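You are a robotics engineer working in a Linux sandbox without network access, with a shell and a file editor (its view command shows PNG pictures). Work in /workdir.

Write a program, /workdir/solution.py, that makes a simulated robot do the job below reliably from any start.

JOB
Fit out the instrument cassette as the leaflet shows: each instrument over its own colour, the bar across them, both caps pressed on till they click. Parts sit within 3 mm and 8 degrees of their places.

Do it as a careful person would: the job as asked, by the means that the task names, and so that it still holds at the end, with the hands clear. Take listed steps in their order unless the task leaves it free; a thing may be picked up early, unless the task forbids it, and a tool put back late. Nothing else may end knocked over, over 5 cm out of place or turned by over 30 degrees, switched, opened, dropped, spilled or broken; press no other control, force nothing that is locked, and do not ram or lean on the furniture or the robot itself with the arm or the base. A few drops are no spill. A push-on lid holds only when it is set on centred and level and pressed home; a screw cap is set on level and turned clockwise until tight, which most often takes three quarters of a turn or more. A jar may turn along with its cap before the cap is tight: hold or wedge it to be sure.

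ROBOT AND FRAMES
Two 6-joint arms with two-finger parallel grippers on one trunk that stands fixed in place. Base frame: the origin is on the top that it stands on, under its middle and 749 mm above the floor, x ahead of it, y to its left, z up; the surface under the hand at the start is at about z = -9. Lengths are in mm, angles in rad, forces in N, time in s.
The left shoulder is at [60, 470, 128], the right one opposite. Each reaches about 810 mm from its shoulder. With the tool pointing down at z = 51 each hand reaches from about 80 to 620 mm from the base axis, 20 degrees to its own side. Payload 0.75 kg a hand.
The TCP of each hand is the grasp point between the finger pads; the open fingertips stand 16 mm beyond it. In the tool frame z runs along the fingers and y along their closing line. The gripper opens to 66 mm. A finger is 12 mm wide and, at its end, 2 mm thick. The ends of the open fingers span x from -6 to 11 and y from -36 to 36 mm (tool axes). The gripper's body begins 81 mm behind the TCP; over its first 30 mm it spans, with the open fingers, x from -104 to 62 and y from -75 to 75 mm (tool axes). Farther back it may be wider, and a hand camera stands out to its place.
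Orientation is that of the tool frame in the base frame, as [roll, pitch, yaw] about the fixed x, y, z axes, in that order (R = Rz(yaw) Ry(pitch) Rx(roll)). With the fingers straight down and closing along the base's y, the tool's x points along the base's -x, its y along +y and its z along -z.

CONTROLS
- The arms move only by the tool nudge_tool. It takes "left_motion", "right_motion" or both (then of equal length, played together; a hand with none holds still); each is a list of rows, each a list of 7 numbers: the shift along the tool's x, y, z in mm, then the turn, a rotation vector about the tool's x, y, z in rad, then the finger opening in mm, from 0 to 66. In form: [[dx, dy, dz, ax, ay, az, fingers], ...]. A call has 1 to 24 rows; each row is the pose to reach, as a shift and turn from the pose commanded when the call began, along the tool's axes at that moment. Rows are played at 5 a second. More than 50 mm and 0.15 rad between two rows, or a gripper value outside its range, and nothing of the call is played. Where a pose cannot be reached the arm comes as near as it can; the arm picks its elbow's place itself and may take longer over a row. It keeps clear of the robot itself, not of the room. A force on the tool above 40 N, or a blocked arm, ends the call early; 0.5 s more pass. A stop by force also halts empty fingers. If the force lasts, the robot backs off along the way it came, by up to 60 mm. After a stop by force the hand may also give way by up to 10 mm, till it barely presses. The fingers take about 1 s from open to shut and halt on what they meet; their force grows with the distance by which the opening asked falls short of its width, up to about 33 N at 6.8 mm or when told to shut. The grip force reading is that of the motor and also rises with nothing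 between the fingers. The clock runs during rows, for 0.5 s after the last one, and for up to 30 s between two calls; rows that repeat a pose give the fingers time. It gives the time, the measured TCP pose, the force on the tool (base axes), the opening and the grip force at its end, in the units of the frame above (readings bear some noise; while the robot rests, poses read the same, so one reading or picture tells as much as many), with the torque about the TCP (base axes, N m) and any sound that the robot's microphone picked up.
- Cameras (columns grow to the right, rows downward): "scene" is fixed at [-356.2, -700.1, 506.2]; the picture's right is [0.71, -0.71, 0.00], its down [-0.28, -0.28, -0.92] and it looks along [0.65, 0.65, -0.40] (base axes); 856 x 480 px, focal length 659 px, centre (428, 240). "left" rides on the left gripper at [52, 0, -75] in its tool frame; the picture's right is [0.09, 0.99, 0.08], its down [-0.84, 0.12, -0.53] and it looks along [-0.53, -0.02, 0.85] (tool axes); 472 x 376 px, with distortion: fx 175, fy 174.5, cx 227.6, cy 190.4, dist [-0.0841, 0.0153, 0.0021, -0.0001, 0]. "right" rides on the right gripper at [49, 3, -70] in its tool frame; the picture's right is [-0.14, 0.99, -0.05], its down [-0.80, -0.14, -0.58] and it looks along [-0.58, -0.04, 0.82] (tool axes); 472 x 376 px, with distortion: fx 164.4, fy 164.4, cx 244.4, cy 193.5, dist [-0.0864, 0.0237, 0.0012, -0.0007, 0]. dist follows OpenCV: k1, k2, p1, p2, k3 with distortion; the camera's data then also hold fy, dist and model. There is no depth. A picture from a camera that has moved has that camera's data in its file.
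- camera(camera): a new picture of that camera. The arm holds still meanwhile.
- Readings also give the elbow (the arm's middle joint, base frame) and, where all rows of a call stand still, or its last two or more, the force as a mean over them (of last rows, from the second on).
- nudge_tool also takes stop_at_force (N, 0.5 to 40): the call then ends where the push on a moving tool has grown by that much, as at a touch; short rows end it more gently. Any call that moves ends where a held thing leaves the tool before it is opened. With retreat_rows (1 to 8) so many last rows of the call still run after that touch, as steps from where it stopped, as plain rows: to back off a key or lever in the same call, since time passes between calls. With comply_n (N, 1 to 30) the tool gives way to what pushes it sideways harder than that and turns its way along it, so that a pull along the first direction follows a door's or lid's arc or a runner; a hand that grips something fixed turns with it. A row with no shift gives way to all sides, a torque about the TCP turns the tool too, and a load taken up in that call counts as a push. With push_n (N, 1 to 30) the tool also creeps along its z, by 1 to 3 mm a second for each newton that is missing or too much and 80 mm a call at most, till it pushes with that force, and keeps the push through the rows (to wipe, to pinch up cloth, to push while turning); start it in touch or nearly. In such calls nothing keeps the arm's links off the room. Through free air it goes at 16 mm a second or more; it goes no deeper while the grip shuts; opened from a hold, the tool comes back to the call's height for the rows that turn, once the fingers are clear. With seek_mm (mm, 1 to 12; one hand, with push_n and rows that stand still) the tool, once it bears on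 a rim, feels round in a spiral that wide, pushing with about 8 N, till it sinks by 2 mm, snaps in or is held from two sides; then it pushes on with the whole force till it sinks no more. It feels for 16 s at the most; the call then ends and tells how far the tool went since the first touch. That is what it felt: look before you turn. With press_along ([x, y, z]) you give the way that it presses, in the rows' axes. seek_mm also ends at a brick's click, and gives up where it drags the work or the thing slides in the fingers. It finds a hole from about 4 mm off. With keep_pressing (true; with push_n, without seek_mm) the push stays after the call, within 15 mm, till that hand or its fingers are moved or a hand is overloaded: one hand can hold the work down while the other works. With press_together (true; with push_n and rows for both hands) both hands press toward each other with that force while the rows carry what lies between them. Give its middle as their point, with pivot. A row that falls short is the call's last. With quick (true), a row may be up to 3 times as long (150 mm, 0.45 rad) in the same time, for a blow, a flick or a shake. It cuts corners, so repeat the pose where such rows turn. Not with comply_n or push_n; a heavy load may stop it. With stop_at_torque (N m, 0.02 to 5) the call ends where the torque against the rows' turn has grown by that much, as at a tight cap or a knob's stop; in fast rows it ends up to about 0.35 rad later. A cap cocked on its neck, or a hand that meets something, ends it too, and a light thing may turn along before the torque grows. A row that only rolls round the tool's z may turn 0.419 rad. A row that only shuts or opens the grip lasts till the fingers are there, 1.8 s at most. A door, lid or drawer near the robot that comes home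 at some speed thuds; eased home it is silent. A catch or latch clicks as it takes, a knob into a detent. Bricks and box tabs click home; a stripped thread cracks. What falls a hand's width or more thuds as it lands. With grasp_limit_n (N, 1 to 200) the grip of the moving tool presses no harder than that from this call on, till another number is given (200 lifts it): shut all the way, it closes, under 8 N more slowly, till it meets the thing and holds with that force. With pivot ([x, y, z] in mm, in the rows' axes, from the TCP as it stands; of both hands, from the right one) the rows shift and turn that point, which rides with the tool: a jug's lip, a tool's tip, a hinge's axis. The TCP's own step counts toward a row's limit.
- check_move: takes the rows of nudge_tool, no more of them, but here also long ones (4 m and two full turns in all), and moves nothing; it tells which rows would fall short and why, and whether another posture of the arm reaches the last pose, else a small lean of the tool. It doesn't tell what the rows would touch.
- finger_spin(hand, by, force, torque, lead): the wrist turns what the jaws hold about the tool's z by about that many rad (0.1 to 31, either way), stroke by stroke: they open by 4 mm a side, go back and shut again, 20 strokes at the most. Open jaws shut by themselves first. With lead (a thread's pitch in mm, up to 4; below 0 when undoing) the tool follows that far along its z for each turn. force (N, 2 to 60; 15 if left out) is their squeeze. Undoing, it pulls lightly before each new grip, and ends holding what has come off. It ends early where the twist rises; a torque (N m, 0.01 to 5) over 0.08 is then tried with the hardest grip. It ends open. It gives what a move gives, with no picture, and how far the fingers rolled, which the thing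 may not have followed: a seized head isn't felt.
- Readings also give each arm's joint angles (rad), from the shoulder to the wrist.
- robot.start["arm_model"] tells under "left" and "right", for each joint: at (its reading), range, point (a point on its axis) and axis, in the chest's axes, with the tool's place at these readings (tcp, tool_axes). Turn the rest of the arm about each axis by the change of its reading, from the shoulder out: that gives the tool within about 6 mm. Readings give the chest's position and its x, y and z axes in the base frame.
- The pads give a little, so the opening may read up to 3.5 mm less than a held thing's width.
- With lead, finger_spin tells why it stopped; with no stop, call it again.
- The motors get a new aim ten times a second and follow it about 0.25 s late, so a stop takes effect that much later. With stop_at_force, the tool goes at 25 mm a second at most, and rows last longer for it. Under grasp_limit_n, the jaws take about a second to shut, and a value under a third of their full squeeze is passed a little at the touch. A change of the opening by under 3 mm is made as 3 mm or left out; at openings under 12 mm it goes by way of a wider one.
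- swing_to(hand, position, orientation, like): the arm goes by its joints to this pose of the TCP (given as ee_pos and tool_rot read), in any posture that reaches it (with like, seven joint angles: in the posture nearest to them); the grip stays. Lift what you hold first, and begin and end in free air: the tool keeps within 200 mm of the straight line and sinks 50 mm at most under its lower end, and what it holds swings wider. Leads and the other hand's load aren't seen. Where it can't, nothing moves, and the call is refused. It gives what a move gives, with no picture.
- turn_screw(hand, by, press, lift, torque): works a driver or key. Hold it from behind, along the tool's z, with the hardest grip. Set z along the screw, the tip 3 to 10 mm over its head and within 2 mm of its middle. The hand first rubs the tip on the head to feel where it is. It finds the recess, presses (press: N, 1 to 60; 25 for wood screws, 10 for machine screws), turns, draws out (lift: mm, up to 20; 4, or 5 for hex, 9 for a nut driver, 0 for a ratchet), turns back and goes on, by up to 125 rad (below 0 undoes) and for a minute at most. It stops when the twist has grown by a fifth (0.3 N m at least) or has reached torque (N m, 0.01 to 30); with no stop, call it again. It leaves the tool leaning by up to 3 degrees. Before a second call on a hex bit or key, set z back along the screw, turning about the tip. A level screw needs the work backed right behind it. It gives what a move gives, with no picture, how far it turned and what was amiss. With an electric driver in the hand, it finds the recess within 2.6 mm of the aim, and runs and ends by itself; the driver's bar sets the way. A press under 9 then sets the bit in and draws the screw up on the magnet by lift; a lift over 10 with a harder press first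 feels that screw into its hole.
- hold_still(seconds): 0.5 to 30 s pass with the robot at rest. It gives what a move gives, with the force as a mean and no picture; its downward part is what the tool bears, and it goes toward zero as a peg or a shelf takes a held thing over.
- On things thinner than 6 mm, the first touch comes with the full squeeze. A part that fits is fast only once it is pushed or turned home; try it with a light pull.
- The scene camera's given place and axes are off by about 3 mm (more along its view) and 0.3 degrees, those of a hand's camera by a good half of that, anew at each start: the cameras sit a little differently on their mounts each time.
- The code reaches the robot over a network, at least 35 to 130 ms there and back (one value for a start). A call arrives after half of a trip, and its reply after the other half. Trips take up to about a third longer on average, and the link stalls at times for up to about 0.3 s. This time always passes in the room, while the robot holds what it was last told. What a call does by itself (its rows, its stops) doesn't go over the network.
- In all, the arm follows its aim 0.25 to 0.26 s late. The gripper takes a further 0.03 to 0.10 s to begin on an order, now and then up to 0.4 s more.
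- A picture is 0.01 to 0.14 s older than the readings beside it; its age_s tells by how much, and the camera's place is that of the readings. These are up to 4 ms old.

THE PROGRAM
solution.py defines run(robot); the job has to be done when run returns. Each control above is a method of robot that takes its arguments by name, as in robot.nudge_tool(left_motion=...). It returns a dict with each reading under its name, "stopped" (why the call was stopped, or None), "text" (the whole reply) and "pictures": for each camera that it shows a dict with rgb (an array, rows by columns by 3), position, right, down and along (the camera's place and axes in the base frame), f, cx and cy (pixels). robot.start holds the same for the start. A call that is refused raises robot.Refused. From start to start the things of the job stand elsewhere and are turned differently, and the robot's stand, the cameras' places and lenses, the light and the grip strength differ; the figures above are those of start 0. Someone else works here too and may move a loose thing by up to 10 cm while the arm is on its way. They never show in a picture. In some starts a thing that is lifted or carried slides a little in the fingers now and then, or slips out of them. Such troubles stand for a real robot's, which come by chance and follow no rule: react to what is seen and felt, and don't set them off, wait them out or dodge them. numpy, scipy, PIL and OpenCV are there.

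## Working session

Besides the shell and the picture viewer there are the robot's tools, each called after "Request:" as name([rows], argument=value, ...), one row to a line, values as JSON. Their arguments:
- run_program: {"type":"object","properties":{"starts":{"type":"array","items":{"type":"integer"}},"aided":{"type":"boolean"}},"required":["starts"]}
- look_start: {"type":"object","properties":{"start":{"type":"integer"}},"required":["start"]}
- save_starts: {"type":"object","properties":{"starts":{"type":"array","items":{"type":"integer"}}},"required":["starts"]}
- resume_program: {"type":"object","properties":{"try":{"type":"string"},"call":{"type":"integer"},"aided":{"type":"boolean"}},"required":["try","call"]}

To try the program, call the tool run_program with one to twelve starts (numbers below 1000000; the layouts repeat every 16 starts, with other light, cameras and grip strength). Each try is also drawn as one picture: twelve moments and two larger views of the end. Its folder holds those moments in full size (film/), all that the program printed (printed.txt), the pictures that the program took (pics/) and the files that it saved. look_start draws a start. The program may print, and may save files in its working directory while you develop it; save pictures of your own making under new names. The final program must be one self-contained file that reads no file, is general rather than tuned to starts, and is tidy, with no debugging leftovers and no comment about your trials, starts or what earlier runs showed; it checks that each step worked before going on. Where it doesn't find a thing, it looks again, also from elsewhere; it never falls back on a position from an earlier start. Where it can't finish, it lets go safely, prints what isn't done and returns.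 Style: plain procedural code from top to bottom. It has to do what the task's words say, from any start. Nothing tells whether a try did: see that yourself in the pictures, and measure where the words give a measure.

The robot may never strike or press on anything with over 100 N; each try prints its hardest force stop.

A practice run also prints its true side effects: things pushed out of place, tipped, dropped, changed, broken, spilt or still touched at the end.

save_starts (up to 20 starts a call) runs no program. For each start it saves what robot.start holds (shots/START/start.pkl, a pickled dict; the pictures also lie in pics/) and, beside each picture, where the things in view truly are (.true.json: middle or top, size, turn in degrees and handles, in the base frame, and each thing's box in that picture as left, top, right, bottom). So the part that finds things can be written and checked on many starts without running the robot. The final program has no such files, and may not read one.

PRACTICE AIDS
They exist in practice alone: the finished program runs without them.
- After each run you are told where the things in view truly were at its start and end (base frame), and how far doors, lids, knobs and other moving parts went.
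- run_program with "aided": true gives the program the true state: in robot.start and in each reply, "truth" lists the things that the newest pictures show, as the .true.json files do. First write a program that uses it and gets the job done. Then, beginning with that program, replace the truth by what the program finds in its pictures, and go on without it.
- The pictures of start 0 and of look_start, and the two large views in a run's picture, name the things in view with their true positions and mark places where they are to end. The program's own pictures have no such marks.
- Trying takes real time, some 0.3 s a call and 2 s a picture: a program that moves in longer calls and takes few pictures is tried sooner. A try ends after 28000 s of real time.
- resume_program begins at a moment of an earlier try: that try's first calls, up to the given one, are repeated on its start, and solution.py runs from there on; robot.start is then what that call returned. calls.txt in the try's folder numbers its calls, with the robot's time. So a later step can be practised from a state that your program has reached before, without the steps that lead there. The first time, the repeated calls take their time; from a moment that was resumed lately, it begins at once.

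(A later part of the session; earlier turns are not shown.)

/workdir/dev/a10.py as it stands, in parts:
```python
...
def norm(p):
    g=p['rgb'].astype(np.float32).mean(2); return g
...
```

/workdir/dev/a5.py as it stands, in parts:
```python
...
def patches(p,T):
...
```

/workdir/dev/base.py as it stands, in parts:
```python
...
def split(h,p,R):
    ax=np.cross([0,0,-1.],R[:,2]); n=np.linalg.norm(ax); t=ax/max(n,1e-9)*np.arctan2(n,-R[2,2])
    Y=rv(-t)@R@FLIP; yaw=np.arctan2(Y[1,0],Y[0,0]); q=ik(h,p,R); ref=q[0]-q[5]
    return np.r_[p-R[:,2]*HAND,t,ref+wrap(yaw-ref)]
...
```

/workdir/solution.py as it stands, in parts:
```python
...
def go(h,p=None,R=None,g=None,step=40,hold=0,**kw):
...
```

View /workdir/v/a.png

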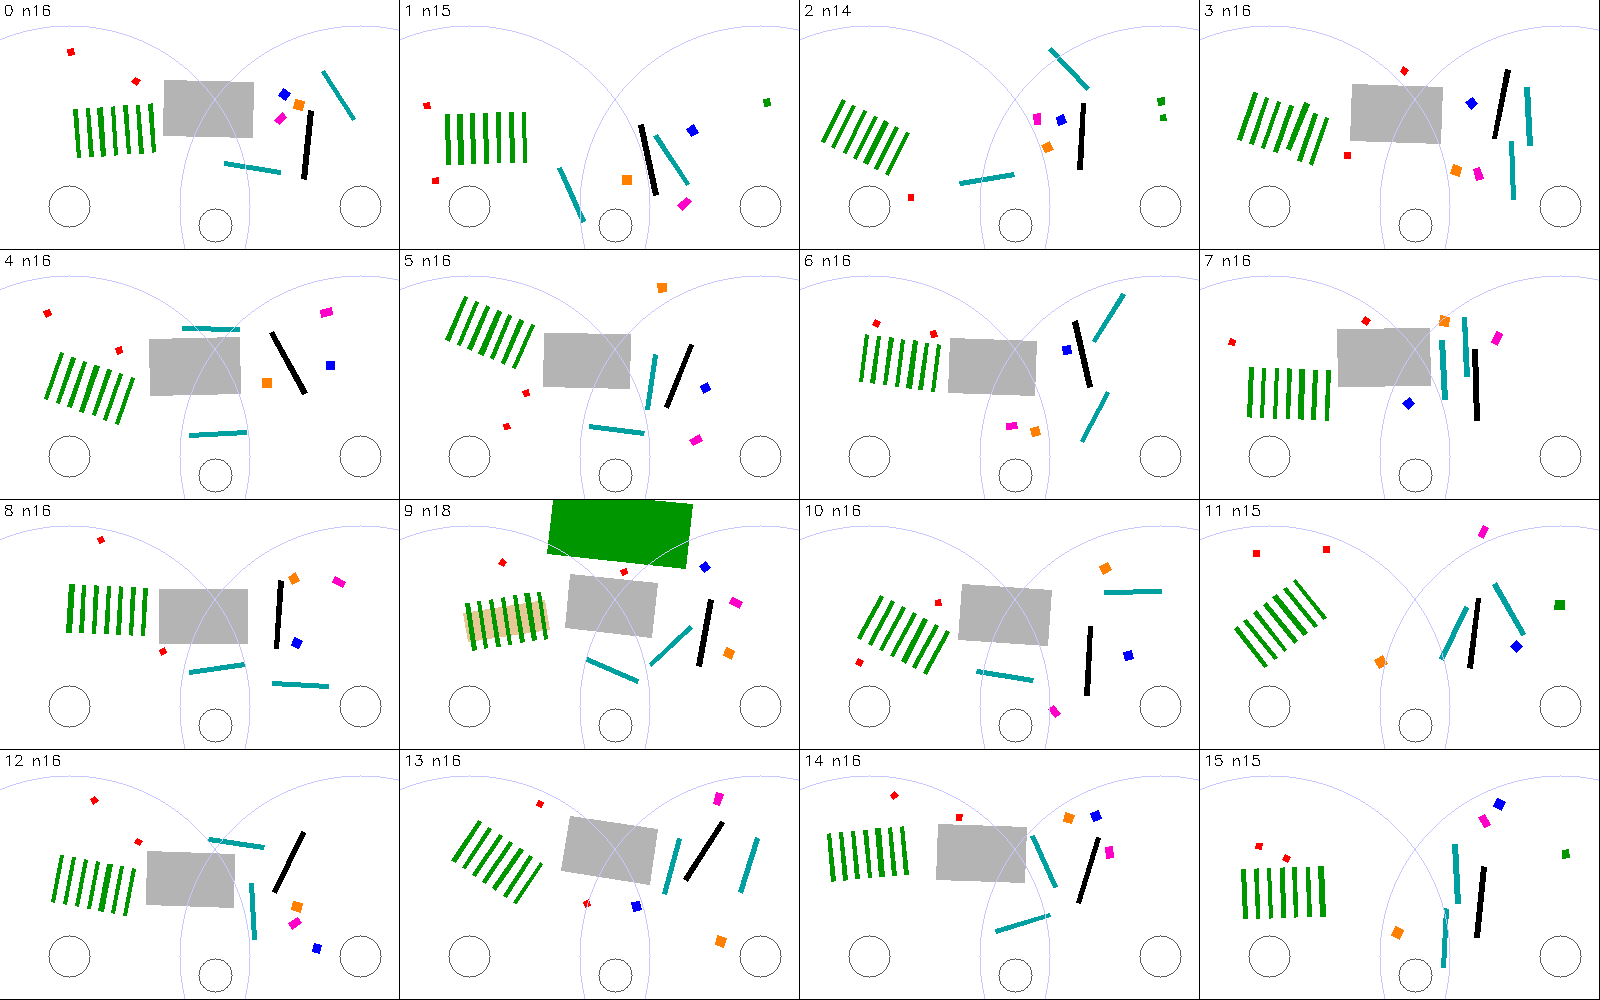

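```bash
cd /workdir/src && cat > 00_head.py <<'E'
"""Fit out the instrument cassette: combs, instruments, accessories, bar, caps.

The arms are soft and misread their joints, so each is first calibrated against the
perforated floor of the cassette. The hand cameras then survey the table. Every part is
measured close up, gripped, measured again in the fingers, lined up with its place,
lowered till it is seated, and checked after the fingers have let go.

Poses are 4 x 4 matrices in mm. The world is the base frame with z = 0 on the table.
The cassette's frame lies in the middle of its floor, with x toward the pockets.
"""
import itertools
import pickle, time, traceback  #DBG

import cv2
import numpy as np
from scipy.optimize import linear_sum_assignment
from scipy.spatial import cKDTree
from scipy.spatial.transform import Rotation

# The robot.
SIDES = {"left": 1, "right": -1}
SHOULDER = np.array([60, 470, 128.1])
UPPER_ARM = np.array([59.5, 0, 300])
FOREARM = 300
WRIST_TO_TCP = 199.8
TCP_TO_TIP = 16
JOINT_LOW = np.array([-2.9, -1.7, 0.45, -1.4, 0.25, -3.0])
JOINT_HIGH = np.array([2.9, 1.17, 2.95, 1.4, 2.15, 3.0])
JOINT_LAG = np.array([[-3, -36, -9, -2, -4, -3], [3, 0, 2, 2, 4, 3]]) / 1000  # going down, up
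WIDE_OPEN = 66
# Expected size of an arm's errors: joint zeros, camera shift and turn, base shift and tilt.
ARM_ERRORS = np.array([0.05] * 6 + [1.5, 1.5, 2.5] + [0.003] * 3 + [2, 2, 2] + [0.008] * 2)

# The cassette, at a kit scale of 1.
HOLE_PITCH = np.array([6.734, 6.863])
HOLE_COUNT = np.array([40, 23])
FIRST_HOLE = np.array([-131.3, -75.25])
FLOOR_HEIGHT = 4
SLOTS = -104.8 + 26 * np.arange(7)
PATCH_ROW = 63.5

ARMS = {}  # by hand: command, joints, opening, lags and errors
WORLD = {}  # robot, latest reply, kit scale, cassette, leaflet and parts
LOG = []  #DBG


def note(*items):  #DBG
    LOG.append(("note", WORLD["reply"]["time_s"], " ".join(np.array2string(np.asarray(i), precision=2, suppress_small=True, max_line_width=200) if isinstance(i, (np.ndarray, float)) else str(i) for i in items)))  #DBG


E
cat > 10_geometry.py <<'E'
# ---------------------------------------------------------------- geometry

def pose(shift=(0, 0, 0), turn=(0, 0, 0)):
    matrix = np.eye(4)
    matrix[:3, :3] = cv2.Rodrigues(np.array(turn, float))[0]
    matrix[:3, 3] = shift
    return matrix


def inverse(matrix):
    return np.linalg.inv(matrix)


def apply(matrix, points):
    return np.asarray(points, float) @ matrix[:3, :3].T + matrix[:3, 3]


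def turn_of(matrix):
    return Rotation.from_matrix(matrix[:3, :3]).as_rotvec()


def yaw_of(matrix):
    return np.arctan2(matrix[1, 0], matrix[0, 0])


def raised(matrix, height):
    return pose((0, 0, height)) @ matrix


def length(vectors):
    return np.linalg.norm(vectors, axis=-1)


def pointing_down(point, yaw=0.0, lean=(0, 0)):
    """A tool pose at point, its wrist leaning toward x and y by the given angles."""
    return pose(point, (-lean[1], lean[0], 0)) @ pose(turn=(0, 0, yaw)) @ np.diag([-1, 1, -1, 1])


def solve(residuals, spread, rounds=3, start=None):
    """Robust least squares for unknowns that are expected to be within spread of zero."""
    spread = np.asarray(spread, float)
    unit = np.eye(len(spread))
    x = np.zeros(len(spread)) if start is None else start / spread
    for _ in range(rounds):
        misfit = residuals(x * spread)
        slopes = np.array([residuals((x + 1e-4 * e) * spread) - misfit for e in unit]) / 1e-4
        weighted = slopes / (1 + (misfit / max(2.5, 3 * np.median(abs(misfit)))) ** 2)
        x -= np.linalg.solve(weighted @ slopes.T + unit, weighted @ misfit + x)
    return x * spread


def shoulder(hand):
    return SHOULDER * (1, SIDES[hand], 1)


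def forward_kinematics(hand, q):
    return (pose(shoulder(hand), (0, 0, q[0])) @ pose(turn=(0, q[1], 0))
            @ pose(UPPER_ARM, (0, q[2], 0)) @ pose((0, 0, FOREARM), (0, 0, q[3]))
            @ pose(turn=(0, q[4], 0)) @ pose((0, 0, WRIST_TO_TCP), (0, 0, q[5])))


def inverse_kinematics(hand, tool):
    """Joint angles for a tool pose; the elbow comes out straight where it is too far."""
    x, y, z = tool[:3, 3] - WRIST_TO_TCP * tool[:3, 2] - shoulder(hand)
    upper, crook = length(UPPER_ARM), np.arctan2(UPPER_ARM[0], UPPER_ARM[2])
    cosine = (x * x + y * y + z * z - upper ** 2 - FOREARM ** 2) / (2 * upper * FOREARM)
    bend = np.arccos(np.clip(cosine, -1, 1))
    waist = np.arctan2(y, x)
    slope = (np.arctan2(np.hypot(x, y), z)
             - np.arctan2(FOREARM * np.sin(bend), upper + FOREARM * np.cos(bend)))
    wrist = pose(turn=(0, -slope - bend, 0)) @ pose(turn=(0, 0, -waist)) @ tool
    return np.array([waist, slope - crook, bend + crook, np.arctan2(wrist[1, 2], wrist[0, 2]),
                     np.arccos(np.clip(wrist[2, 2], -1, 1)), np.arctan2(wrist[2, 1], -wrist[2, 0])])


def arm_base(hand, errors, table):
    centre = shoulder(hand)
    return pose(centre + errors[12:15] - (0, 0, table), (*errors[15:], 0)) @ pose(-centre)


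def tool_pose(hand, joints=None):
    """Where the tool truly is at these joint readings, by default the present ones."""
    arm = ARMS[hand]
    joints = arm["joints"] if joints is None else joints
    return (arm_base(hand, arm["errors"], WORLD["table"])
            @ forward_kinematics(hand, joints + arm["errors"][:6]))


def joints_for(hand, tool):
    """The joint readings at which the tool truly has this pose."""
    errors = ARMS[hand]["errors"]
    base = arm_base(hand, errors, WORLD["table"])
    return inverse_kinematics(hand, inverse(base) @ tool) - errors[:6]


def reachable(hand, tool, margin=0.06):
    joints = joints_for(hand, tool)
    return np.all(joints > JOINT_LOW + margin) and np.all(joints < JOINT_HIGH - margin)


E
cat > 20_motion.py <<'E'
# ---------------------------------------------------------------- motion

def take_readings(reply, restart=False):
    """Note a reply's joint angles. After a stop, commands go on from the measured poses."""
    WORLD["reply"] = reply
    for hand, arm in ARMS.items():
        turn = Rotation.from_euler("xyz", reply[hand + "_tool_rot"]).as_rotvec()
        measured = pose(reply[hand + "_ee_pos"], turn)
        arm["joints"] = inverse_kinematics(hand, measured)
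        if restart:
            arm["command"] = arm["joints"]


def drive(hand, commands, opening=None, step=45, rest=0):
    """Move through joint commands, in rows of at most step mm, then rest for some rows."""
    arm = ARMS[hand]
    arm["opening"] = arm["opening"] if opening is None else opening
    path = [arm["command"]]
    for goal in commands:
        start = path[-1]
        trace = [forward_kinematics(hand, start + (goal - start) * t) for t in np.linspace(0, 1, 7)]
        pieces = [inverse(a) @ b for a, b in zip(trace, trace[1:])]
        count = 1 + int(6 * max(max(length(p[:3, 3]) / step, length(turn_of(p)) / 0.14) for p in pieces))
        path += [start + (goal - start) * (i + 1) / count for i in range(count)]
    path = path[1:] + path[-1:] * rest
    for first in range(0, len(path), 24):
        origin = inverse(forward_kinematics(hand, arm["command"]))
        moves = [origin @ forward_kinematics(hand, q) for q in path[first:first + 24]]
        rows = [np.r_[m[:3, 3], turn_of(m), arm["opening"]].tolist() for m in moves]
        reply = WORLD["robot"].nudge_tool(**{hand + "_motion": rows})
        arm["command"] = path[first + len(rows) - 1]
        stop = reply["stopped"] or ("out of reach" in reply["text"] and "out of reach")
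        take_readings(reply, restart=bool(stop))
        LOG.append(("move", hand, arm["command"], arm["joints"], {k: v for k, v in reply.items() if k != "pictures"}))  #DBG
        if stop:
            raise RuntimeError(f"the {hand} arm stopped: {stop}")


def follow(hand, poses, opening=None, step=45, free=True):
    """Move through true tool poses, leading each joint by what friction makes it lag.

    After a move through free air, what is still missing corrects those lags.
    """
    arm = ARMS[hand]
    joints, lead, commands = arm["joints"], arm["command"] - arm["joints"], []
    for tool in poses:
        if not reachable(hand, tool, margin=0):
            raise RuntimeError(f"the {hand} arm cannot reach that far")
        goal = joints_for(hand, tool)
        moving, way = abs(goal - joints) > 0.001, (goal > joints).astype(int)
        for q in (joints, goal):
            load = np.array([1, 0.6 * (np.sin(q[1] + 0.2) + np.sin(q[1] + q[2])), 1, 1, 1, 1])
            lead = np.where(moving, arm["lag"][way, range(6)] * load, lead)
            if q is goal or abs(goal - joints).max() > 0.02:
                commands.append(q + lead)
        joints = goal
    drive(hand, commands, opening, step)
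    if free:
        missing = np.clip(joints - arm["joints"], -0.015, 0.015)
        arm["lag"][way, range(6)] += 0.6 * moving * missing
    LOG.append(("goal", hand, joints, poses[-1], tool_pose(hand)))  #DBG


def settle(hand, tool, tolerance=1.0, points=((0, 0, TCP_TO_TIP),), tries=6):
    """Go to a pose and correct till these points of the tool are within tolerance of it."""
    for i in range(tries):
        follow(hand, [tool])
        miss = apply(tool_pose(hand), points) - apply(tool, points)
        if length(miss * (1, 1, 0.5)).max() < tolerance:
            break
    note("settle", i + 1, miss.ravel())  #DBG


def set_fingers(hand, opening):
    drive(hand, [], opening, rest=3)


def park(hand):
    """Take a hand that is clear of the table to its own side, and renew its command there."""
    arm = ARMS[hand]
    follow(hand, [pointing_down((290, 420 * SIDES[hand], 220))])
    aim = forward_kinematics(hand, arm["command"])
    take_readings(WORLD["robot"].swing_to(
        hand=hand, position=aim[:3, 3].tolist(), like=WORLD["reply"][hand + "_joint angles"],
        orientation=Rotation.from_matrix(aim[:3, :3]).as_euler("xyz").tolist()))
    LOG.append(("swing", hand))  #DBG


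E
cat > 30_camera.py <<'E'
# ---------------------------------------------------------------- pictures

def camera_pose(picture, errors, table):
    hand = picture["hand"]
    return (arm_base(hand, errors, table) @ forward_kinematics(hand, picture["joints"] + errors[:6])
            @ ARMS[hand]["mount"] @ pose(errors[6:9], errors[9:12]))


def stated_pose(picture):
    axes = np.column_stack([picture["right"], picture["down"], picture["along"]])
    return pose(picture["position"], turn_of(axes))


def look(hand):
    """A picture from a hand's camera, with the camera's true pose as its "view"."""
    arm = ARMS[hand]
    reply = WORLD["robot"].camera(camera=hand)
    picture = dict(reply["pictures"][hand], hand=hand, width=WORLD["reply"][hand + "_gripper_width"])
    picture["joints"] = inverse_kinematics(hand, stated_pose(picture) @ inverse(arm["mount"]))
    picture["view"] = camera_pose(picture, arm["errors"], WORLD["table"])
    picture["tool"] = tool_pose(hand, picture["joints"])
    picture["id"] = sum(e[0] == "pic" for e in LOG)  #DBG
    LOG.append(("pic", dict(picture), reply.get("truth")))  #DBG
    return picture


def project(picture, points):
    """Pixels of points given in the camera's frame; far outside where they are not in view."""
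    depth = np.maximum(points[..., 2], 1e-3)
    x, y = points[..., 0] / depth, points[..., 1] / depth
    r2 = np.minimum(x * x + y * y, 9)
    k1, k2, p1, p2, k3 = picture["dist"]
    gain = 1 + r2 * (k1 + r2 * (k2 + r2 * k3))
    column = picture["f"] * (x * gain + 2 * p1 * x * y + p2 * (r2 + 2 * x * x)) + picture["cx"]
    row = picture["fy"] * (y * gain + p1 * (r2 + 2 * y * y) + 2 * p2 * x * y) + picture["cy"]
    return np.where(r2[..., None] < 9, np.stack([column, row], -1) - 0.5, -1e4)


def rays(picture, pixels):
    """Directions of pixels in the camera's frame, scaled to a depth of 1."""
    lens = np.array([[picture["f"], 0, picture["cx"] - 0.5],
                     [0, picture["fy"], picture["cy"] - 0.5], [0, 0, 1]])
    flat = cv2.undistortPointsIter(np.asarray(pixels, float).reshape(-1, 1, 2), lens,
                                   np.array(picture["dist"], float), None, None, (3, 30, 1e-6))
    return np.c_[flat[:, 0], np.ones(len(flat))]


def sample(image, pixels, outside=0):
    pixels = pixels.astype(np.float32)
    return cv2.remap(image, pixels[..., 0], pixels[..., 1], cv2.INTER_CUBIC, borderValue=outside)


E
cat > 40_cassette.py <<'E'
# ---------------------------------------------------------------- the cassette

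def find_holes(picture, view):
    """Small dark round spots, as points on the cassette's floor seen from view in its frame."""
    reach = np.arange(-170, 170, 0.5)
    xs, ys = view[0, 3] + 60 * view[0, 2] + reach, view[1, 3] + 60 * view[1, 2] + reach
    floor = np.dstack(np.meshgrid(xs, ys, 0))
    grey = np.log(picture["rgb"].mean(2, dtype=np.float32) + 8)
    flat = sample(grey, project(picture, apply(inverse(view), floor)))
    spots = cv2.GaussianBlur(flat, (0, 0), 3.6) - cv2.GaussianBlur(flat, (0, 0), 1.8)
    peaks = (spots == cv2.dilate(spots, np.ones((7, 7)))) & (spots > 0.015) & (flat > 3)
    j, i = np.add(np.nonzero(peaks[1:-1, 1:-1]), 1)
    xx = spots[j, i + 1] + spots[j, i - 1] - 2 * spots[j, i] - 1e-9
    yy = spots[j + 1, i] + spots[j - 1, i] - 2 * spots[j, i] - 1e-9
    xy = (spots[j + 1, i + 1] + spots[j - 1, i - 1] - spots[j + 1, i - 1] - spots[j - 1, i + 1]) / 4
    holes = np.c_[xs[i] - (spots[j, i + 1] - spots[j, i - 1]) / (4 * xx),
                  ys[j] - (spots[j + 1, i] - spots[j - 1, i]) / (4 * yy)]
    return holes[xx * yy - xy ** 2 > 0.22 * (xx + yy) ** 2]


def hole_kinds(cells):
    """For cells of the grid: 1 where a hole lies open, -1 where none shows, else 0."""
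    x, y = np.moveaxis(FIRST_HOLE + cells * HOLE_PITCH, -1, 0)
    y, by_slots = abs(y), abs(x - SLOTS[3]) < 95
    covered = (abs(y - 41) < 3) | ((y > 51) & (abs((x - SLOTS[0] + 13) % 26 - 13) < 9))
    outside = np.any((cells < 0) | (cells >= HOLE_COUNT), axis=-1)
    none = outside | (by_slots & covered) | ((x > 92) & (abs(y - 14) < 3))
    return np.where(none, -1, ~(by_slots & (y > 44)))


def locate_cassette(picture, rough=False):
    """The camera's pose in the cassette's frame, from the grid of holes in its floor, or None.

    Unless rough, the camera's height and tilt are trusted and few holes suffice.
    """
    pitch, first = HOLE_PITCH * WORLD["scale"], FIRST_HOLE * WORLD["scale"]
    view = inverse(WORLD["cassette"]) @ picture["view"]
    holes = find_holes(picture, view)
    if len(holes) < 30:
        return None
    sight = apply(inverse(view), np.c_[holes, np.zeros(len(holes))])
    sight /= sight[:, 2:]
    crowd = cKDTree(holes).query_ball_point(holes, 15, return_length=True)
    seed = holes[np.argmax(np.minimum(crowd, 12) - length(holes - view[:2, 3]) / 40)]
    distance = length(holes - seed)

    # Turn, size and phase of the grid around the seed.
    radius = 20 if rough else 70
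    near = (holes - seed)[distance < radius] @ (1, 1j)
    zooms = np.arange(0.8, 1.25, 0.02) if rough else [1]
    tries = np.outer(zooms, np.exp(1j * np.arange(-0.75, 0.75, 0.4 / radius))).ravel()
    turned = np.outer(tries, near)
    waves = np.exp(2j * np.pi * np.dstack([turned.real, turned.imag]) / pitch).mean(1)
    best = abs(waves).sum(1).argmax()
    onto = first + pitch * np.round((seed - first) / pitch) - pitch * np.angle(waves[best]) / (2 * np.pi)
    view = pose((*-seed, 0)) @ view
    view[:3, 3] *= abs(tries[best])
    view = pose((*onto, 0), (0, 0, np.angle(tries[best]))) @ view

    # Fit the pose to ever more holes, then count off which holes they are.
    spread = [9, 9, 30, 0.1, 0.1, 0.1] if rough else [3, 3, 0.3, 0.001, 0.001, 0.03]
    for limit in (20, 30, 45, 70, 110, 400, None) if rough else (70, 400, None):
        down = sight @ view[:3, :3].T
        cells = (view[:2, 3] - down[:, :2] * view[2, 3] / down[:, 2:] - first) / pitch
        on_grid = length(cells - cells.round()) < (0.2 if limit else 0.1)
        cells = cells.round()
        if limit:
            on_grid &= distance < limit
        else:
            shifts = np.array(list(itertools.product(range(-30, 31), range(-22, 23))))
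            votes = (hole_kinds(cells[on_grid] + shifts[:, None]) < 0).sum(1) + 3 * length(shifts) ** 0.25
            shift = shifts[votes.argmin()]
            picture["votes"] = shift, np.sort(votes)[:2].round(), on_grid.sum()  #DBG
            view, cells = pose((*shift * pitch, 0)) @ view, cells + shift
            on_grid &= hole_kinds(cells) > 0
        if on_grid.sum() < (6 if limit else 80 if rough else 30):
            return None
        grid = np.c_[first + pitch * cells[on_grid], np.zeros(on_grid.sum())] - view[:3, 3]

        def misfit(x):
            seen = apply(inverse(pose(x[:3], x[3:])), grid) @ view[:3, :3]
            return (seen[:, :2] / seen[:, 2:] - sight[on_grid, :2]).ravel() * picture["f"] / 0.1

        x = solve(misfit, spread, rounds=2 if limit else 4)
        view = pose(view[:3, 3] + x[:3], x[3:]) @ pose(-view[:3, 3]) @ view
    picture["fit"] = on_grid.sum(), np.median(abs(misfit(x * 0 if 0 else x)))  #DBG
    return view


def fit_errors(pictures):
    """Explain the cassette's pose in all these pictures; return each picture's misfit."""
    cassette, count = WORLD["cassette"], len(ARM_ERRORS)

    def unpack(x):
        errors = dict(zip(SIDES, x[5:].reshape(2, count)))
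        return cassette @ pose((x[0], x[1], 0), (0, 0, x[2])), x[3], 1 + x[4], errors

    def misfit(x):
        place, table, scale, errors = unpack(x)
        rows = []
        for picture in pictures:
            view = inverse(place) @ camera_pose(picture, errors[picture["hand"]], table)
            turn = view[:3, :3] @ picture["located"][:3, :3].T
            rows += [(view[:3, 3] - picture["located"][:3, 3] * scale) / 0.2,
                     turn[(2, 0, 1), (1, 2, 0)] / 0.0007]
        return np.ravel(rows)

    start = np.r_[0, 0, 0, WORLD["table"], WORLD["scale"] - 1, ARMS["left"]["errors"], ARMS["right"]["errors"]]
    x = solve(misfit, np.r_[300, 300, 1, 15, 0.04, ARM_ERRORS, ARM_ERRORS], 4, start)
    WORLD["cassette"], WORLD["table"], WORLD["scale"], errors = unpack(x)
    for hand in SIDES:
        ARMS[hand]["errors"] = errors[hand]
    return abs(misfit(x)).reshape(-1, 6).max(1)


def drawn_in(hand, tool):
    """The pose, moved toward the shoulder as far as is needed to reach it."""
    toward = (shoulder(hand) - tool[:3, 3]) * (1, 1, 0)
    for share in np.arange(0, 0.6, 0.02):
        if reachable(hand, pose(toward * share) @ tool, margin=0.12):
            break
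    return pose(toward * share) @ tool


def sight_cassette(hand, tool, pictures):
    """Look at the cassette from a tool pose and improve the calibration with what is seen."""
    follow(hand, [drawn_in(hand, tool)])
    picture = look(hand)
    view = locate_cassette(picture, rough=True)
    if view is None:
        note("no cassette", picture["id"])  #DBG
        return False
    view[:3, 3] /= WORLD["scale"]
    pictures.append(dict(picture, located=view))
    m = fit_errors(pictures)
    note("cal", picture["id"], picture["votes"], picture["fit"][0], m.max(), m[-1], WORLD["scale"], WORLD["table"])  #DBG
    return True


def calibrate():
    """Find the cassette and, from views of it all round, the errors of both arms."""
    # Aim along and across the cassette, lean ahead and to the hand's side, yaw, distance.
    views = [(60, 0, 0, 0.1, 0, 100), (70, -30, -0.45, 0, 1.5, 90), (10, 0, -0.25, 0.5, 3.1, 110),
             (90, -40, 0.2, 0.1, 3.1, 85), (90, -30, -0.1, -0.3, 1.5, 85),
             (40, 20, -0.4, 0.3, 0, 85), (-30, 0, -0.2, 0.55, -1.5, 130), (90, 10, 0, 0, -1.5, 80)]
    pictures = []
    for hand, side in SIDES.items():
        for x, y in ((300, 80), (300, 200), (300, -40), (200, 120), (390, 120)):
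            if sight_cassette(hand, pointing_down((x, y * side + 50 * (side < 0), 120)), pictures):
                break
        else:
            raise RuntimeError("the cassette was not found")
        for along, across, ahead, aside, yaw, distance in views:
            aim = apply(WORLD["cassette"], (-along * side, across, 0))
            tool = pointing_down(aim, -yaw * side, (ahead, aside * side)) @ pose((-15, 0, -distance))
            sight_cassette(hand, tool, pictures)
        follow(hand, [drawn_in(hand, raised(tool_pose(hand), 70))])
        park(hand)
    misfits = fit_errors(pictures)
    note("misfits", misfits, WORLD["cassette"][:3, 3], np.degrees(yaw_of(WORLD["cassette"])))  #DBG
    for h in SIDES: note(h, ARMS[h]["errors"] * np.where(ARM_ERRORS < 1, 1000, 1))  #DBG
    LOG.append(("cal", [(p["id"], p["located"]) for p in pictures], {k: v for k, v in WORLD.items() if k not in ("robot", "reply")}, {h: dict(a) for h, a in ARMS.items()}))  #DBG
    return pictures


E
cat > 80_start.py <<'E'
def wake(robot):
    """Set up the state from the first readings and clear the middle of the table."""
    WORLD.clear()
    WORLD.update(robot=robot, table=-5.0, scale=1.0,
                 cassette=pose((340, 50, FLOOR_HEIGHT), (0, 0, -np.pi / 2)))
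    for hand in SIDES:
        ARMS[hand] = {"opening": WIDE_OPEN, "lag": JOINT_LAG.copy(), "errors": 0 * ARM_ERRORS}
    take_readings(robot.start, restart=True)
    for hand, arm in ARMS.items():
        tool = forward_kinematics(hand, arm["joints"])
        arm["mount"] = inverse(tool) @ stated_pose(robot.start["pictures"][hand])
    for hand in SIDES:
        park(hand)


E
cat > 90_run.py <<'E'
def touch(hand, x, y, floor):
    follow(hand, [pointing_down((x, y, 110))], opening=0)
    settle(hand, pointing_down((x, y, floor + 26)), 1.5)
    f0 = None
    for z in np.arange(23, 4, -3.):
        follow(hand, [pointing_down((x, y, floor + z))], free=False)
        f = WORLD["reply"][hand + "_force"][2]; f0 = f if f0 is None else f0
        if f > max(f0, 5) + 7: break
    note("touch", hand, tool_pose(hand)[:3, 3] - (x, y, floor + 16), f0, f)
    print(hand, round(tool_pose(hand)[2, 3] - floor - 16, 1), end=' ')
    look(hand)
    follow(hand, [pointing_down((x, y, 50)), pointing_down((x, y, 130))], opening=0)


def work(robot):
    wake(robot)
    calibrate()
    print(LOG[-4][2])
    for hand, side in SIDES.items():
        note("survey")
        for x, y, yaw in ((250, 500 if side > 0 else 350, -2.7 if side > 0 else 3.0), (200, 200, 3.1), (310, 150, 0), (430, 300, 0), (470, 480 if side > 0 else 380, 0), (300, 480 if side > 0 else 330, 0)):
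            follow(hand, [drawn_in(hand, pointing_down((x, y * side, 235), -yaw * side))]); look(hand)
        if side < 0:
            note("leaflet")
            for y in (-70, -30):
                follow(hand, [drawn_in(hand, pointing_down((330, y, 200), 0, (-0.75, -0.2)))]); look(hand)
        things = {(t["name"], round(t["centre"][0] / 9)): t for e in LOG if e[0] == "pic" for t in e[2] or []}.values()
        def room(x, y):
            return min(length(np.maximum(abs(apply(inverse(pose(t["centre"], (0, 0, np.radians(t["yaw"])))), (x, y, 0))[:2]) - np.array(t["size"][:2]) / 2, 0)) for t in things)
        for x0, y0 in ((180, 260), (480, 430 if side > 0 else 330)):
            c = [(x0 + a, (y0 + b) * side) for a in range(-40, 41, 10) for b in range(-50, 51, 10)]
            x, y = max(c, key=lambda p: room(*p))
            if room(x, y) > 40: touch(hand, x, y, 0)
        follow(hand, [pointing_down((300, 250 * side, 150))])
        p = apply(WORLD["cassette"], (-60, 0, 0) if side > 0 else (114 * WORLD["scale"], -56 * WORLD["scale"], 0))
        print('floor', end=' '); touch(hand, p[0], p[1], FLOOR_HEIGHT)
        park(hand); set_fingers(hand, 66)


def run(robot):
    t0 = time.process_time()  #DBG
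    try:  #DBG
        work(robot)
    except Exception:  #DBG
        print(traceback.format_exc()[-600:])  #DBG
    note("cpu", time.process_time() - t0)  #DBG
    pickle.dump(LOG, open("log.pkl", "wb"))  #DBG
    open("notes.txt", "w").write("".join("%.0f %s\n" % e[1:] for e in LOG if e[0] == "note"))  #DBG
E
cat > ../build.py <<'E'
import glob,sys,re
s=''.join(open(f).read() for f in sorted(glob.glob('/workdir/src/[0-9]*.py')))
open('/workdir/dev/sol.py','w').write(s)
if 'final' in sys.argv:
    s=''.join(l for l in s.splitlines(True) if '#DBG' not in l); s=re.sub(r'\n{4,}','\n\n\n',s).rstrip()+'\n'
open('/workdir/solution.py','w').write(s)
E
cd .. && python3 build.py && cd dev && cat > b4.py <<'E'
import pickle,time,numpy as np,sol
from sol import *
np.set_printoptions(precision=2,suppress=True,linewidth=170)
out=pickle.load(open('cal3.pkl','rb')); rng=np.random.default_rng(0)
TR={0:(374,22,-8.7,-91),1:(310,95,-10,-84),2:(308,115,-7.1,-84)}
for rough in (True,False):
  for s,(R,C,G) in out.items():
    WORLD.update(scale=1.,cassette=pose((340,50,0),(0,0,-np.pi/2))); E=[];bad=[];t=time.time()
    for k,p in enumerate(R[::3]):
        T=pose((0,.25,0))@p['T']
        p['view']=stated_pose(p) if rough else WORLD['cassette']@pose((*rng.normal(0,15,2),0),(0,0,rng.normal(0,.05)))@T
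        v=locate_cassette(p,rough)
        if v is None: bad.append((k,None,int(T[2,3]))); continue
        e=np.r_[v[:3,3]-T[:3,3],turn_of(v@inverse(T))*1000]
        if abs(e).max()>4: bad.append((k,e[:3],int(T[2,3]),p['votes']))
        else: E.append(np.r_[e,p['votes'][1],p['fit'][0]])
    E=np.array(E); print(rough,s,len(E),E[:,:6].std(0),'votes max',E[:,6].max(),'gap min',(E[:,7]-E[:,6]).min(),'n',E[:,8].min(),bad,'%.2fs'%((time.time()-t)/(k+1)))
E
python3 b4.py
```

```text
True 0 25 [0.06 0.17 0.1  0.73 0.29 0.1 ] votes max 12.0 gap min 5.0 n 241.0 [] 0.09s
True 1 20 [0.07 0.11 0.04 0.56 0.31 0.14] votes max 13.0 gap min 6.0 n 266.0 [] 0.10s
True 2 23 [0.09 0.1  0.06 0.5  0.39 0.14] votes max 11.0 gap min 1.0 n 227.0 [(14, array([-6.72,  0.03,  0.04]), 172, (array([10,  3]), array([7., 9.]), np.int64(286)))] 0.09s
False 0 25 [0.08 0.13 0.09 0.61 0.38 0.12] votes max 9.0 gap min 7.0 n 238.0 [] 0.09s
False 1 20 [0.07 0.08 0.03 0.37 0.27 0.14] votes max 11.0 gap min 5.0 n 280.0 [] 0.10s
False 2 23 [0.1  0.1  0.06 0.49 0.4  0.17] votes max 12.0 gap min 1.0 n 222.0 [(14, array([-6.71,  0.12,  0.05]), 172, (array([-3,  4]), array([7., 8.]), np.int64(295)))] 0.09s
```

```bash
cd /workdir/src && python3 - <<'E'
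s=open('40_cassette.py').read()
s=s.replace('''def locate_cassette(''','''def count_off(picture, view, cells):
    """The whole number of cells by which a grid fit is off, going by holes and colour patches."""
    scale = WORLD["scale"]
    shifts = np.array(list(itertools.product(range(-30, 31), range(-22, 23))))
    doubt = (hole_kinds(cells + shifts[:, None]) < 0).sum(1) + 4 * length(shifts) ** 0.25
    likely = np.argsort(doubt)[:60]
    edges = np.array([(1, -0.5), (1, 0.5), (-1, -0.5), (-1, 0.5), (-0.5, 1), (0.5, 1), (-0.5, -1), (0.5, -1)])
    middles = np.array(list(itertools.product(SLOTS, (-PATCH_ROW, PATCH_ROW))))
    light = []
    for margin in (-2.5, 2.5):
        spots = (middles[:, None] + edges * np.add((10.5, 15.5), margin)).reshape(-1, 2)
        spots = np.pad(spots - shifts[likely, None] * HOLE_PITCH, ((0, 0), (0, 0), (0, 1))) * scale
        light.append(sample(picture["rgb"].min(2), project(picture, apply(inverse(view), spots))))
    doubt = doubt[likely] - 0.5 * (light[1] > 1.3 * light[0] + 8).sum(1)
    picture["votes"] = shifts[likely[doubt.argmin()]], np.sort(doubt)[:2].round(), len(cells)  #DBG
    return shifts[likely[doubt.argmin()]]


def locate_cassette(''',1)
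a=s.index('            shifts = np.array(list(itertools.product(range(-30, 31), range(-22, 23))))\n            votes')
b=s.index('            view, cells = pose((*shift')
s=s[:a]+'            shift = count_off(picture, view, cells[on_grid])\n'+s[b:]
s=s.replace('picture["fit"] = on_grid.sum(), np.median(abs(misfit(x * 0 if 0 else x)))','picture["fit"] = [on_grid.sum()]')
open('40_cassette.py','w').write(s)
E
cd .. && python3 build.py && cd dev && python3 b4.py
```

```text
True 0 25 [0.06 0.17 0.1  0.73 0.29 0.1 ] votes max -26.0 gap min 16.0 n 241.0 [] 0.11s
True 1 20 [0.07 0.11 0.04 0.56 0.31 0.14] votes max -28.0 gap min 24.0 n 266.0 [] 0.12s
True 2 24 [0.09 0.1  0.06 0.5  0.39 0.14] votes max -33.0 gap min 22.0 n 227.0 [] 0.11s
False 0 25 [0.08 0.13 0.09 0.61 0.38 0.12] votes max -27.0 gap min 17.0 n 238.0 [] 0.11s
False 1 20 [0.07 0.08 0.03 0.37 0.27 0.14] votes max -32.0 gap min 25.0 n 280.0 [] 0.12s
False 2 24 [0.09 0.11 0.06 0.5  0.39 0.17] votes max -33.0 gap min 22.0 n 222.0 [] 0.11s
```

Request:
run_program(starts=[2,4,5], aided=true)

```text
start 2: the program ran to its end; ended at 106 s after 69 calls; force stops 1, the hardest at 66 N; side effects: cassette leaflet is still touched; picture: runs/008_start2/film.png
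truly, at the start (base frame, mm): instrument comb middle [148.0, 90.0, 3.0], turned -80.0 degrees; instrument comb middle [503.0, -174.0, 3.0], turned -137.0 degrees; red mirror middle [265.0, 448.0, 11.0], turned -117.0 degrees; orange probe middle [335.0, 586.0, 11.0], turned -117.0 degrees; yellow explorer middle [230.0, 379.0, 11.0], turned 63.0 degrees; green scaler middle [300.0, 517.0, 11.0], turned -116.0 degrees; blue plugger middle [317.0, 552.0, 11.0], turned -117.0 degrees; purple burnisher middle [282.0, 483.0, 11.0], turned -117.0 degrees; black excavator middle [247.0, 414.0, 11.0], turned -117.0 degrees; dappen pot middle [251.0, -105.0, 9.0], turned -64.0 degrees; bur holder middle [341.0, -72.0, 12.0], turned 3.0 degrees; pellet dispenser middle [339.0, -149.0, 9.0], turned 19.0 degrees; hold-down bar middle [285.0, -215.0, -2.0], turned -3.0 degrees; bar cap middle [89.0, 336.0, 0.0], turned 89.0 degrees; model premolar middle [398.0, -472.0, 24.0], turned -84.0 degrees; model incisor middle [346.0, -478.0, 25.0], turned -84.0 degrees
truly, at the end (base frame, mm): instrument comb middle [148.0, 90.0, 3.0], turned -80.0 degrees; instrument comb middle [503.0, -174.0, 3.0], turned -137.0 degrees; red mirror middle [265.0, 448.0, 11.0], turned -117.0 degrees; orange probe middle [335.0, 586.0, 11.0], turned -117.0 degrees; yellow explorer middle [230.0, 379.0, 11.0], turned 63.0 degrees; green scaler middle [300.0, 517.0, 11.0], turned -116.0 degrees; blue plugger middle [317.0, 552.0, 11.0], turned -117.0 degrees; purple burnisher middle [282.0, 483.0, 11.0], turned -117.0 degrees; black excavator middle [247.0, 414.0, 11.0], turned -117.0 degrees; dappen pot middle [251.0, -105.0, 9.0], turned -64.0 degrees; bur holder middle [341.0, -72.0, 12.0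], turned 3.0 degrees; pellet dispenser middle [339.0, -149.0, 9.0], turned 19.0 degrees; hold-down bar middle [285.0, -215.0, -2.0], turned -3.0 degrees; bar cap middle [89.0, 336.0, 0.0], turned 89.0 degrees; model premolar middle [288.0, -427.0, 24.0], turned -84.0 degrees; model molar middle [340.0, -421.0, 23.0], turned -84.0 degrees
misfits [16.28 12.56  4.63 14.56  2.75  3.8   6.86 11.7  12.75  9.74  5.11  4.33  3.88  8.14 18.44  5.7  14.26  9.22] [306.01 116.76   4.  ] -84.03
left -0.9   ~~~~~^^^^^^^^^^^^^^^
  File "solution.py", line 487, in touch
    follow(hand, [pointing_down((x, y, 110))], opening=0)
    ~~~~~~^^^^^^^^^^^^^^^^^^^^^^^^^^^^^^^^^^^^^^^^^^^^^^^
  File "solution.py", line 207, in follow
    drive(hand, commands, opening, step)
    ~~~~~^^^^^^^^^^^^^^^^^^^^^^^^^^^^^^^
  File "solution.py", line 186, in drive
    raise RuntimeError(f"the {hand} arm stopped: {stop}")
RuntimeError: the left arm stopped: stopped in row 11 (left hand): the force on the tool passed its limit at 66 N (the readings are from after the stop); the commanded pose is now the measured one

start 4: the program ran to its end; ended at 181 s after 133 calls; force stops 0; side effects: none; picture: runs/008_start4/film.png
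truly, at the start (base frame, mm): instrument comb middle [472.0, 12.0, 9.0], turned 89.0 degrees; instrument comb middle [133.0, -9.0, 9.0], turned 93.0 degrees; red mirror middle [278.0, 406.0, 18.0], turned -109.0 degrees; orange probe middle [252.0, 329.0, 18.0], turned -109.0 degrees; yellow explorer middle [239.0, 290.0, 18.0], turned 71.0 degrees; green scaler middle [292.0, 444.0, 18.0], turned -109.0 degrees; blue plugger middle [319.0, 520.0, 18.0], turned -109.0 degrees; purple burnisher middle [266.0, 366.0, 18.0], turned -109.0 degrees; black excavator middle [305.0, 482.0, 18.0], turned -109.0 degrees; dappen pot middle [297.0, -167.0, 15.0], turned 92.0 degrees; bur holder middle [524.0, -360.0, 19.0], turned 105.0 degrees; pellet dispenser middle [353.0, -372.0, 15.0], turned -91.0 degrees; hold-down bar middle [362.0, -236.0, 5.0], turned 29.0 degrees; bar cap middle [521.0, 540.0, 6.0], turned 24.0 degrees; bar cap middle [402.0, 309.0, 6.0], turned 106.0 degrees; instrument cassette middle [350.0, 64.0, 22.0], turned -89.0 degrees
truly, at the end (base frame, mm): instrument comb middle [472.0, 12.0, 9.0], turned 89.0 degrees; instrument comb middle [133.0, -9.0, 9.0], turned 93.0 degrees; red mirror middle [278.0, 406.0, 18.0], turned -109.0 degrees; orange probe middle [252.0, 329.0, 18.0], turned -109.0 degrees; yellow explorer middle [239.0, 290.0, 18.0], turned 71.0 degrees; green scaler middle [292.0, 444.0, 18.0], turned -109.0 degrees; blue plugger middle [319.0, 520.0, 18.0], turned -109.0 degrees; purple burnisher middle [266.0, 366.0, 18.0], turned -109.0 degrees; black excavator middle [305.0, 482.0, 18.0], turned -109.0 degrees; dappen pot middle [297.0, -167.0, 15.0], turned 92.0 degrees; bur holder middle [524.0, -360.0, 19.0], turned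 105.0 degrees; pellet dispenser middle [353.0, -372.0, 15.0], turned -91.0 degrees; hold-down bar middle [362.0, -236.0, 5.0], turned 29.0 degrees; bar cap middle [521.0, 540.0, 6.0], turned 24.0 degrees; bar cap middle [402.0, 309.0, 6.0], turned 106.0 degrees; model premolar middle [274.0, -473.0, 31.0], turned -89.0 degrees
misfits [ 3.43  2.99  4.03 13.34  2.24  3.18  2.21  6.59  2.26  8.26  3.49  7.32  3.92  3.22  4.49  5.85  2.55  8.42] [353.59  64.52   4.  ] -89.17
left 1.4 left 4.1 floor left 2.0 right 0.0 right 2.2 floor right 0.5

start 5: the program ran to its end; ended at 192 s after 134 calls; force stops 0; side effects: none; picture: runs/008_start5/film.png
truly, at the start (base frame, mm): instrument comb middle [299.0, -118.0, 2.0], turned -8.0 degrees; instrument comb middle [144.0, -6.0, 2.0], turned 83.0 degrees; red mirror middle [458.0, 403.0, 11.0], turned -113.0 degrees; orange probe middle [504.0, 511.0, 11.0], turned -113.0 degrees; yellow explorer middle [415.0, 295.0, 11.0], turned 67.0 degrees; green scaler middle [489.0, 475.0, 11.0], turned -113.0 degrees; blue plugger middle [474.0, 440.0, 11.0], turned -113.0 degrees; purple burnisher middle [445.0, 367.0, 11.0], turned -113.0 degrees; black excavator middle [429.0, 331.0, 11.0], turned -113.0 degrees; dappen pot middle [604.0, -153.0, 8.0], turned 92.0 degrees; bur holder middle [112.0, -262.0, 12.0], turned 121.0 degrees; pellet dispenser middle [281.0, -292.0, 8.0], turned -63.0 degrees; hold-down bar middle [319.0, -206.0, -2.0], turned -22.0 degrees; bar cap middle [264.0, 286.0, 0.0], turned -76.0 degrees; bar cap middle [156.0, 349.0, 0.0], turned -77.0 degrees; instrument cassette middle [369.0, 91.0, 15.0], turned -91.0 degrees
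truly, at the end (base frame, mm): instrument comb middle [299.0, -118.0, 2.0], turned -8.0 degrees; instrument comb middle [144.0, -6.0, 2.0], turned 83.0 degrees; red mirror middle [458.0, 403.0, 11.0], turned -113.0 degrees; orange probe middle [504.0, 511.0, 11.0], turned -113.0 degrees; yellow explorer middle [415.0, 295.0, 11.0], turned 67.0 degrees; green scaler middle [489.0, 475.0, 11.0], turned -113.0 degrees; blue plugger middle [474.0, 440.0, 11.0], turned -113.0 degrees; purple burnisher middle [445.0, 367.0, 11.0], turned -113.0 degrees; black excavator middle [429.0, 331.0, 11.0], turned -113.0 degrees; bur holder middle [112.0, -262.0, 12.0], turned 121.0 degrees; pellet dispenser middle [281.0, -292.0, 8.0], turned -63.0 degrees; hold-down bar middle [319.0, -206.0, -2.0], turned -22.0 degrees; bar cap middle [264.0, 286.0, 0.0], turned -76.0 degrees; bar cap middle [156.0, 349.0, 0.0], turned -77.0 degrees; model molar middle [286.0, -416.0, 23.0], turned -95.0 degrees; model incisor middle [280.0, -475.0, 26.0], turned -95.0 degrees
misfits [3.5  2.05 0.7  2.4  1.07 3.   1.93 1.82 3.56 2.   0.88 3.39 1.19 1.9  2.42 0.83 2.39 1.03] [360.48  92.65   4.  ] -91.45
left 0.7 floor left 0.2 right -1.0 right 0.4 floor right -0.7
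```

```bash
cd /workdir && cat runs/008_start2/notes.txt | cut -c1-170; tail -3 runs/008_start2/calls.txt | cut -c1-200; python3 - <<'E'
import pickle,numpy as np
L=pickle.load(open('runs/008_start2/log.pkl','rb'))
print([e[1]['age_s'] for e in L if e[0]=='pic'])
print([e[4]['left_ee_pos'] for e in L if e[0]=='move'][-3:])
for s in (2,4,5):
    L=pickle.load(open(f'runs/008_start{s}/log.pkl','rb'))
    print({t['name']:(t['centre'],t['size'],t['yaw']) for e in L if e[0]=='pic' for t in e[2] if t['name'].split()[-1] not in 'comb mirror probe explorer scaler plugger burnisher excavator pot holder dispenser bar cap molar premolar incisor'.split()})
E
```

```text
7 cal 0 (array([8, 5]), array([-41.,  27.]), 533) 461 0.01 0.01 0.99 -5.83
9 cal 1 (array([0, 0]), array([-48., -24.]), 468) 385 0.78 0.78 1.01 -4.33
12 cal 2 (array([-1, -1]), array([-40., -13.]), 332) 278 3.54 3.54 1.01 -5.91
15 cal 3 (array([1, 0]), array([-46., -20.]), 480) 408 20.03 20.03 1. -8.87
17 cal 4 (array([1, 0]), array([-34., -12.]), 416) 341 7.73 6.22 0.99 -7.41
21 cal 5 (array([0, 0]), array([-40.,  -4.]), 468) 394 11.56 5.54 0.98 -7.26
25 cal 6 (array([0, 0]), array([-40., -12.]), 429) 360 13.79 9.35 0.97 -6.54
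28 cal 7 (array([0, 0]), array([-49.,  21.]), 565) 480 14.42 8.3 0.97 -6.2
30 cal 8 (array([0, 0]), array([-37., -15.]), 308) 238 14.02 12.97 0.97 -6.56
38 cal 9 (array([1, 1]), array([-39., -17.]), 252) 233 14.26 0.01 0.97 -6.82
40 cal 10 (array([0, 0]), array([-51.,  -6.]), 476) 424 14.41 2.58 0.97 -8.65
44 cal 11 (array([ 0, -1]), array([-42.,  -4.]), 295) 278 14.62 1.05 0.96 -7.23
47 cal 12 (array([0, 1]), array([-44., -17.]), 392) 358 17.85 4.01 0.95 -4.28
49 cal 13 (array([0, 0]), array([-44., -10.]), 373) 335 19.04 8.19 0.95 -5.1
53 cal 14 (array([0, 0]), array([-48., -18.]), 317) 302 19.62 18.06 0.95 -4.98
57 cal 15 (array([0, 0]), array([-42.,   3.]), 417) 386 18.3 8.55 0.95 -5.78
60 cal 16 (array([0, 0]), array([-48.,  14.]), 493) 434 18.05 14.87 0.96 -5.61
63 cal 17 (array([-1,  0]), array([-14.,  17.]), 322) 278 18.38 9.7 0.96 -5.36
68 misfits [16.28 12.56  4.63 14.56  2.75  3.8   6.86 11.7  12.75  9.74  5.11  4.33  3.88  8.14 18.44  5.7  14.26  9.22] [306.01 116.76   4.  ] -84.03
68 left [ -7.15 -20.25  13.31  37.23  -0.5   -1.37  -0.61  -0.15   1.72   3.92   2.12   1.76  -0.02  -3.01   0.46  11.71   2.91]
68 right [ -4.98 -21.96  -6.9   -6.33  39.41  11.34   1.43  -0.35   0.94   4.9   -1.36  -0.79   0.02   3.01  -0.36 -20.06   9.15]
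68 survey
98 settle 2 [ 0.02 -0.92 -0.47]
101 touch left [ 0.11  0.15 -0.91] 6.3 14.
106 cpu 5.24
67 101.3 s camera
68 102.8 s nudge_tool
69 105.8 s nudge_tool
[0.121, 0.118, 0.094, 0.116, 0.115, 0.111, 0.113, 0.112, 0.111, 0.125, 0.118, 0.104, 0.123, 0.108, 0.124, 0.095, 0.104, 0.126, 0.104, 0.09, 0.111, 0.097, 0.117, 0.113, 0.122]
[[169.5, 307.1, 10.3], [167.8, 307.0, 125.5], [500.7, 354.4, 115.3]]
{'instrument cassette': ([308.0, 115.0, 15.0], [277.0, 172.0, 45.0], -84.0)}
{'instrument cassette': ([350.0, 64.0, 22.0], [290.0, 180.0, 47.0], -89.0), 'instrument rest': ([278.0, 405.0, 11.0], [274.0, 97.0, 24.0], -109.0)}
{'instrument cassette': ([369.0, 91.0, 15.0], [279.0, 173.0, 45.0], -91.0), 'instrument rest': ([459.0, 403.0, 4.0], [264.0, 93.0, 23.0], -113.0), 'cassette leaflet': ([601.0, 103.0, 118.0], [396.0, 181.0, 250.0], -95.0), 'tooth stand': ([310.0, -448.0, 8.0], [118.0, 218.0, 31.0], -95.0)}
```

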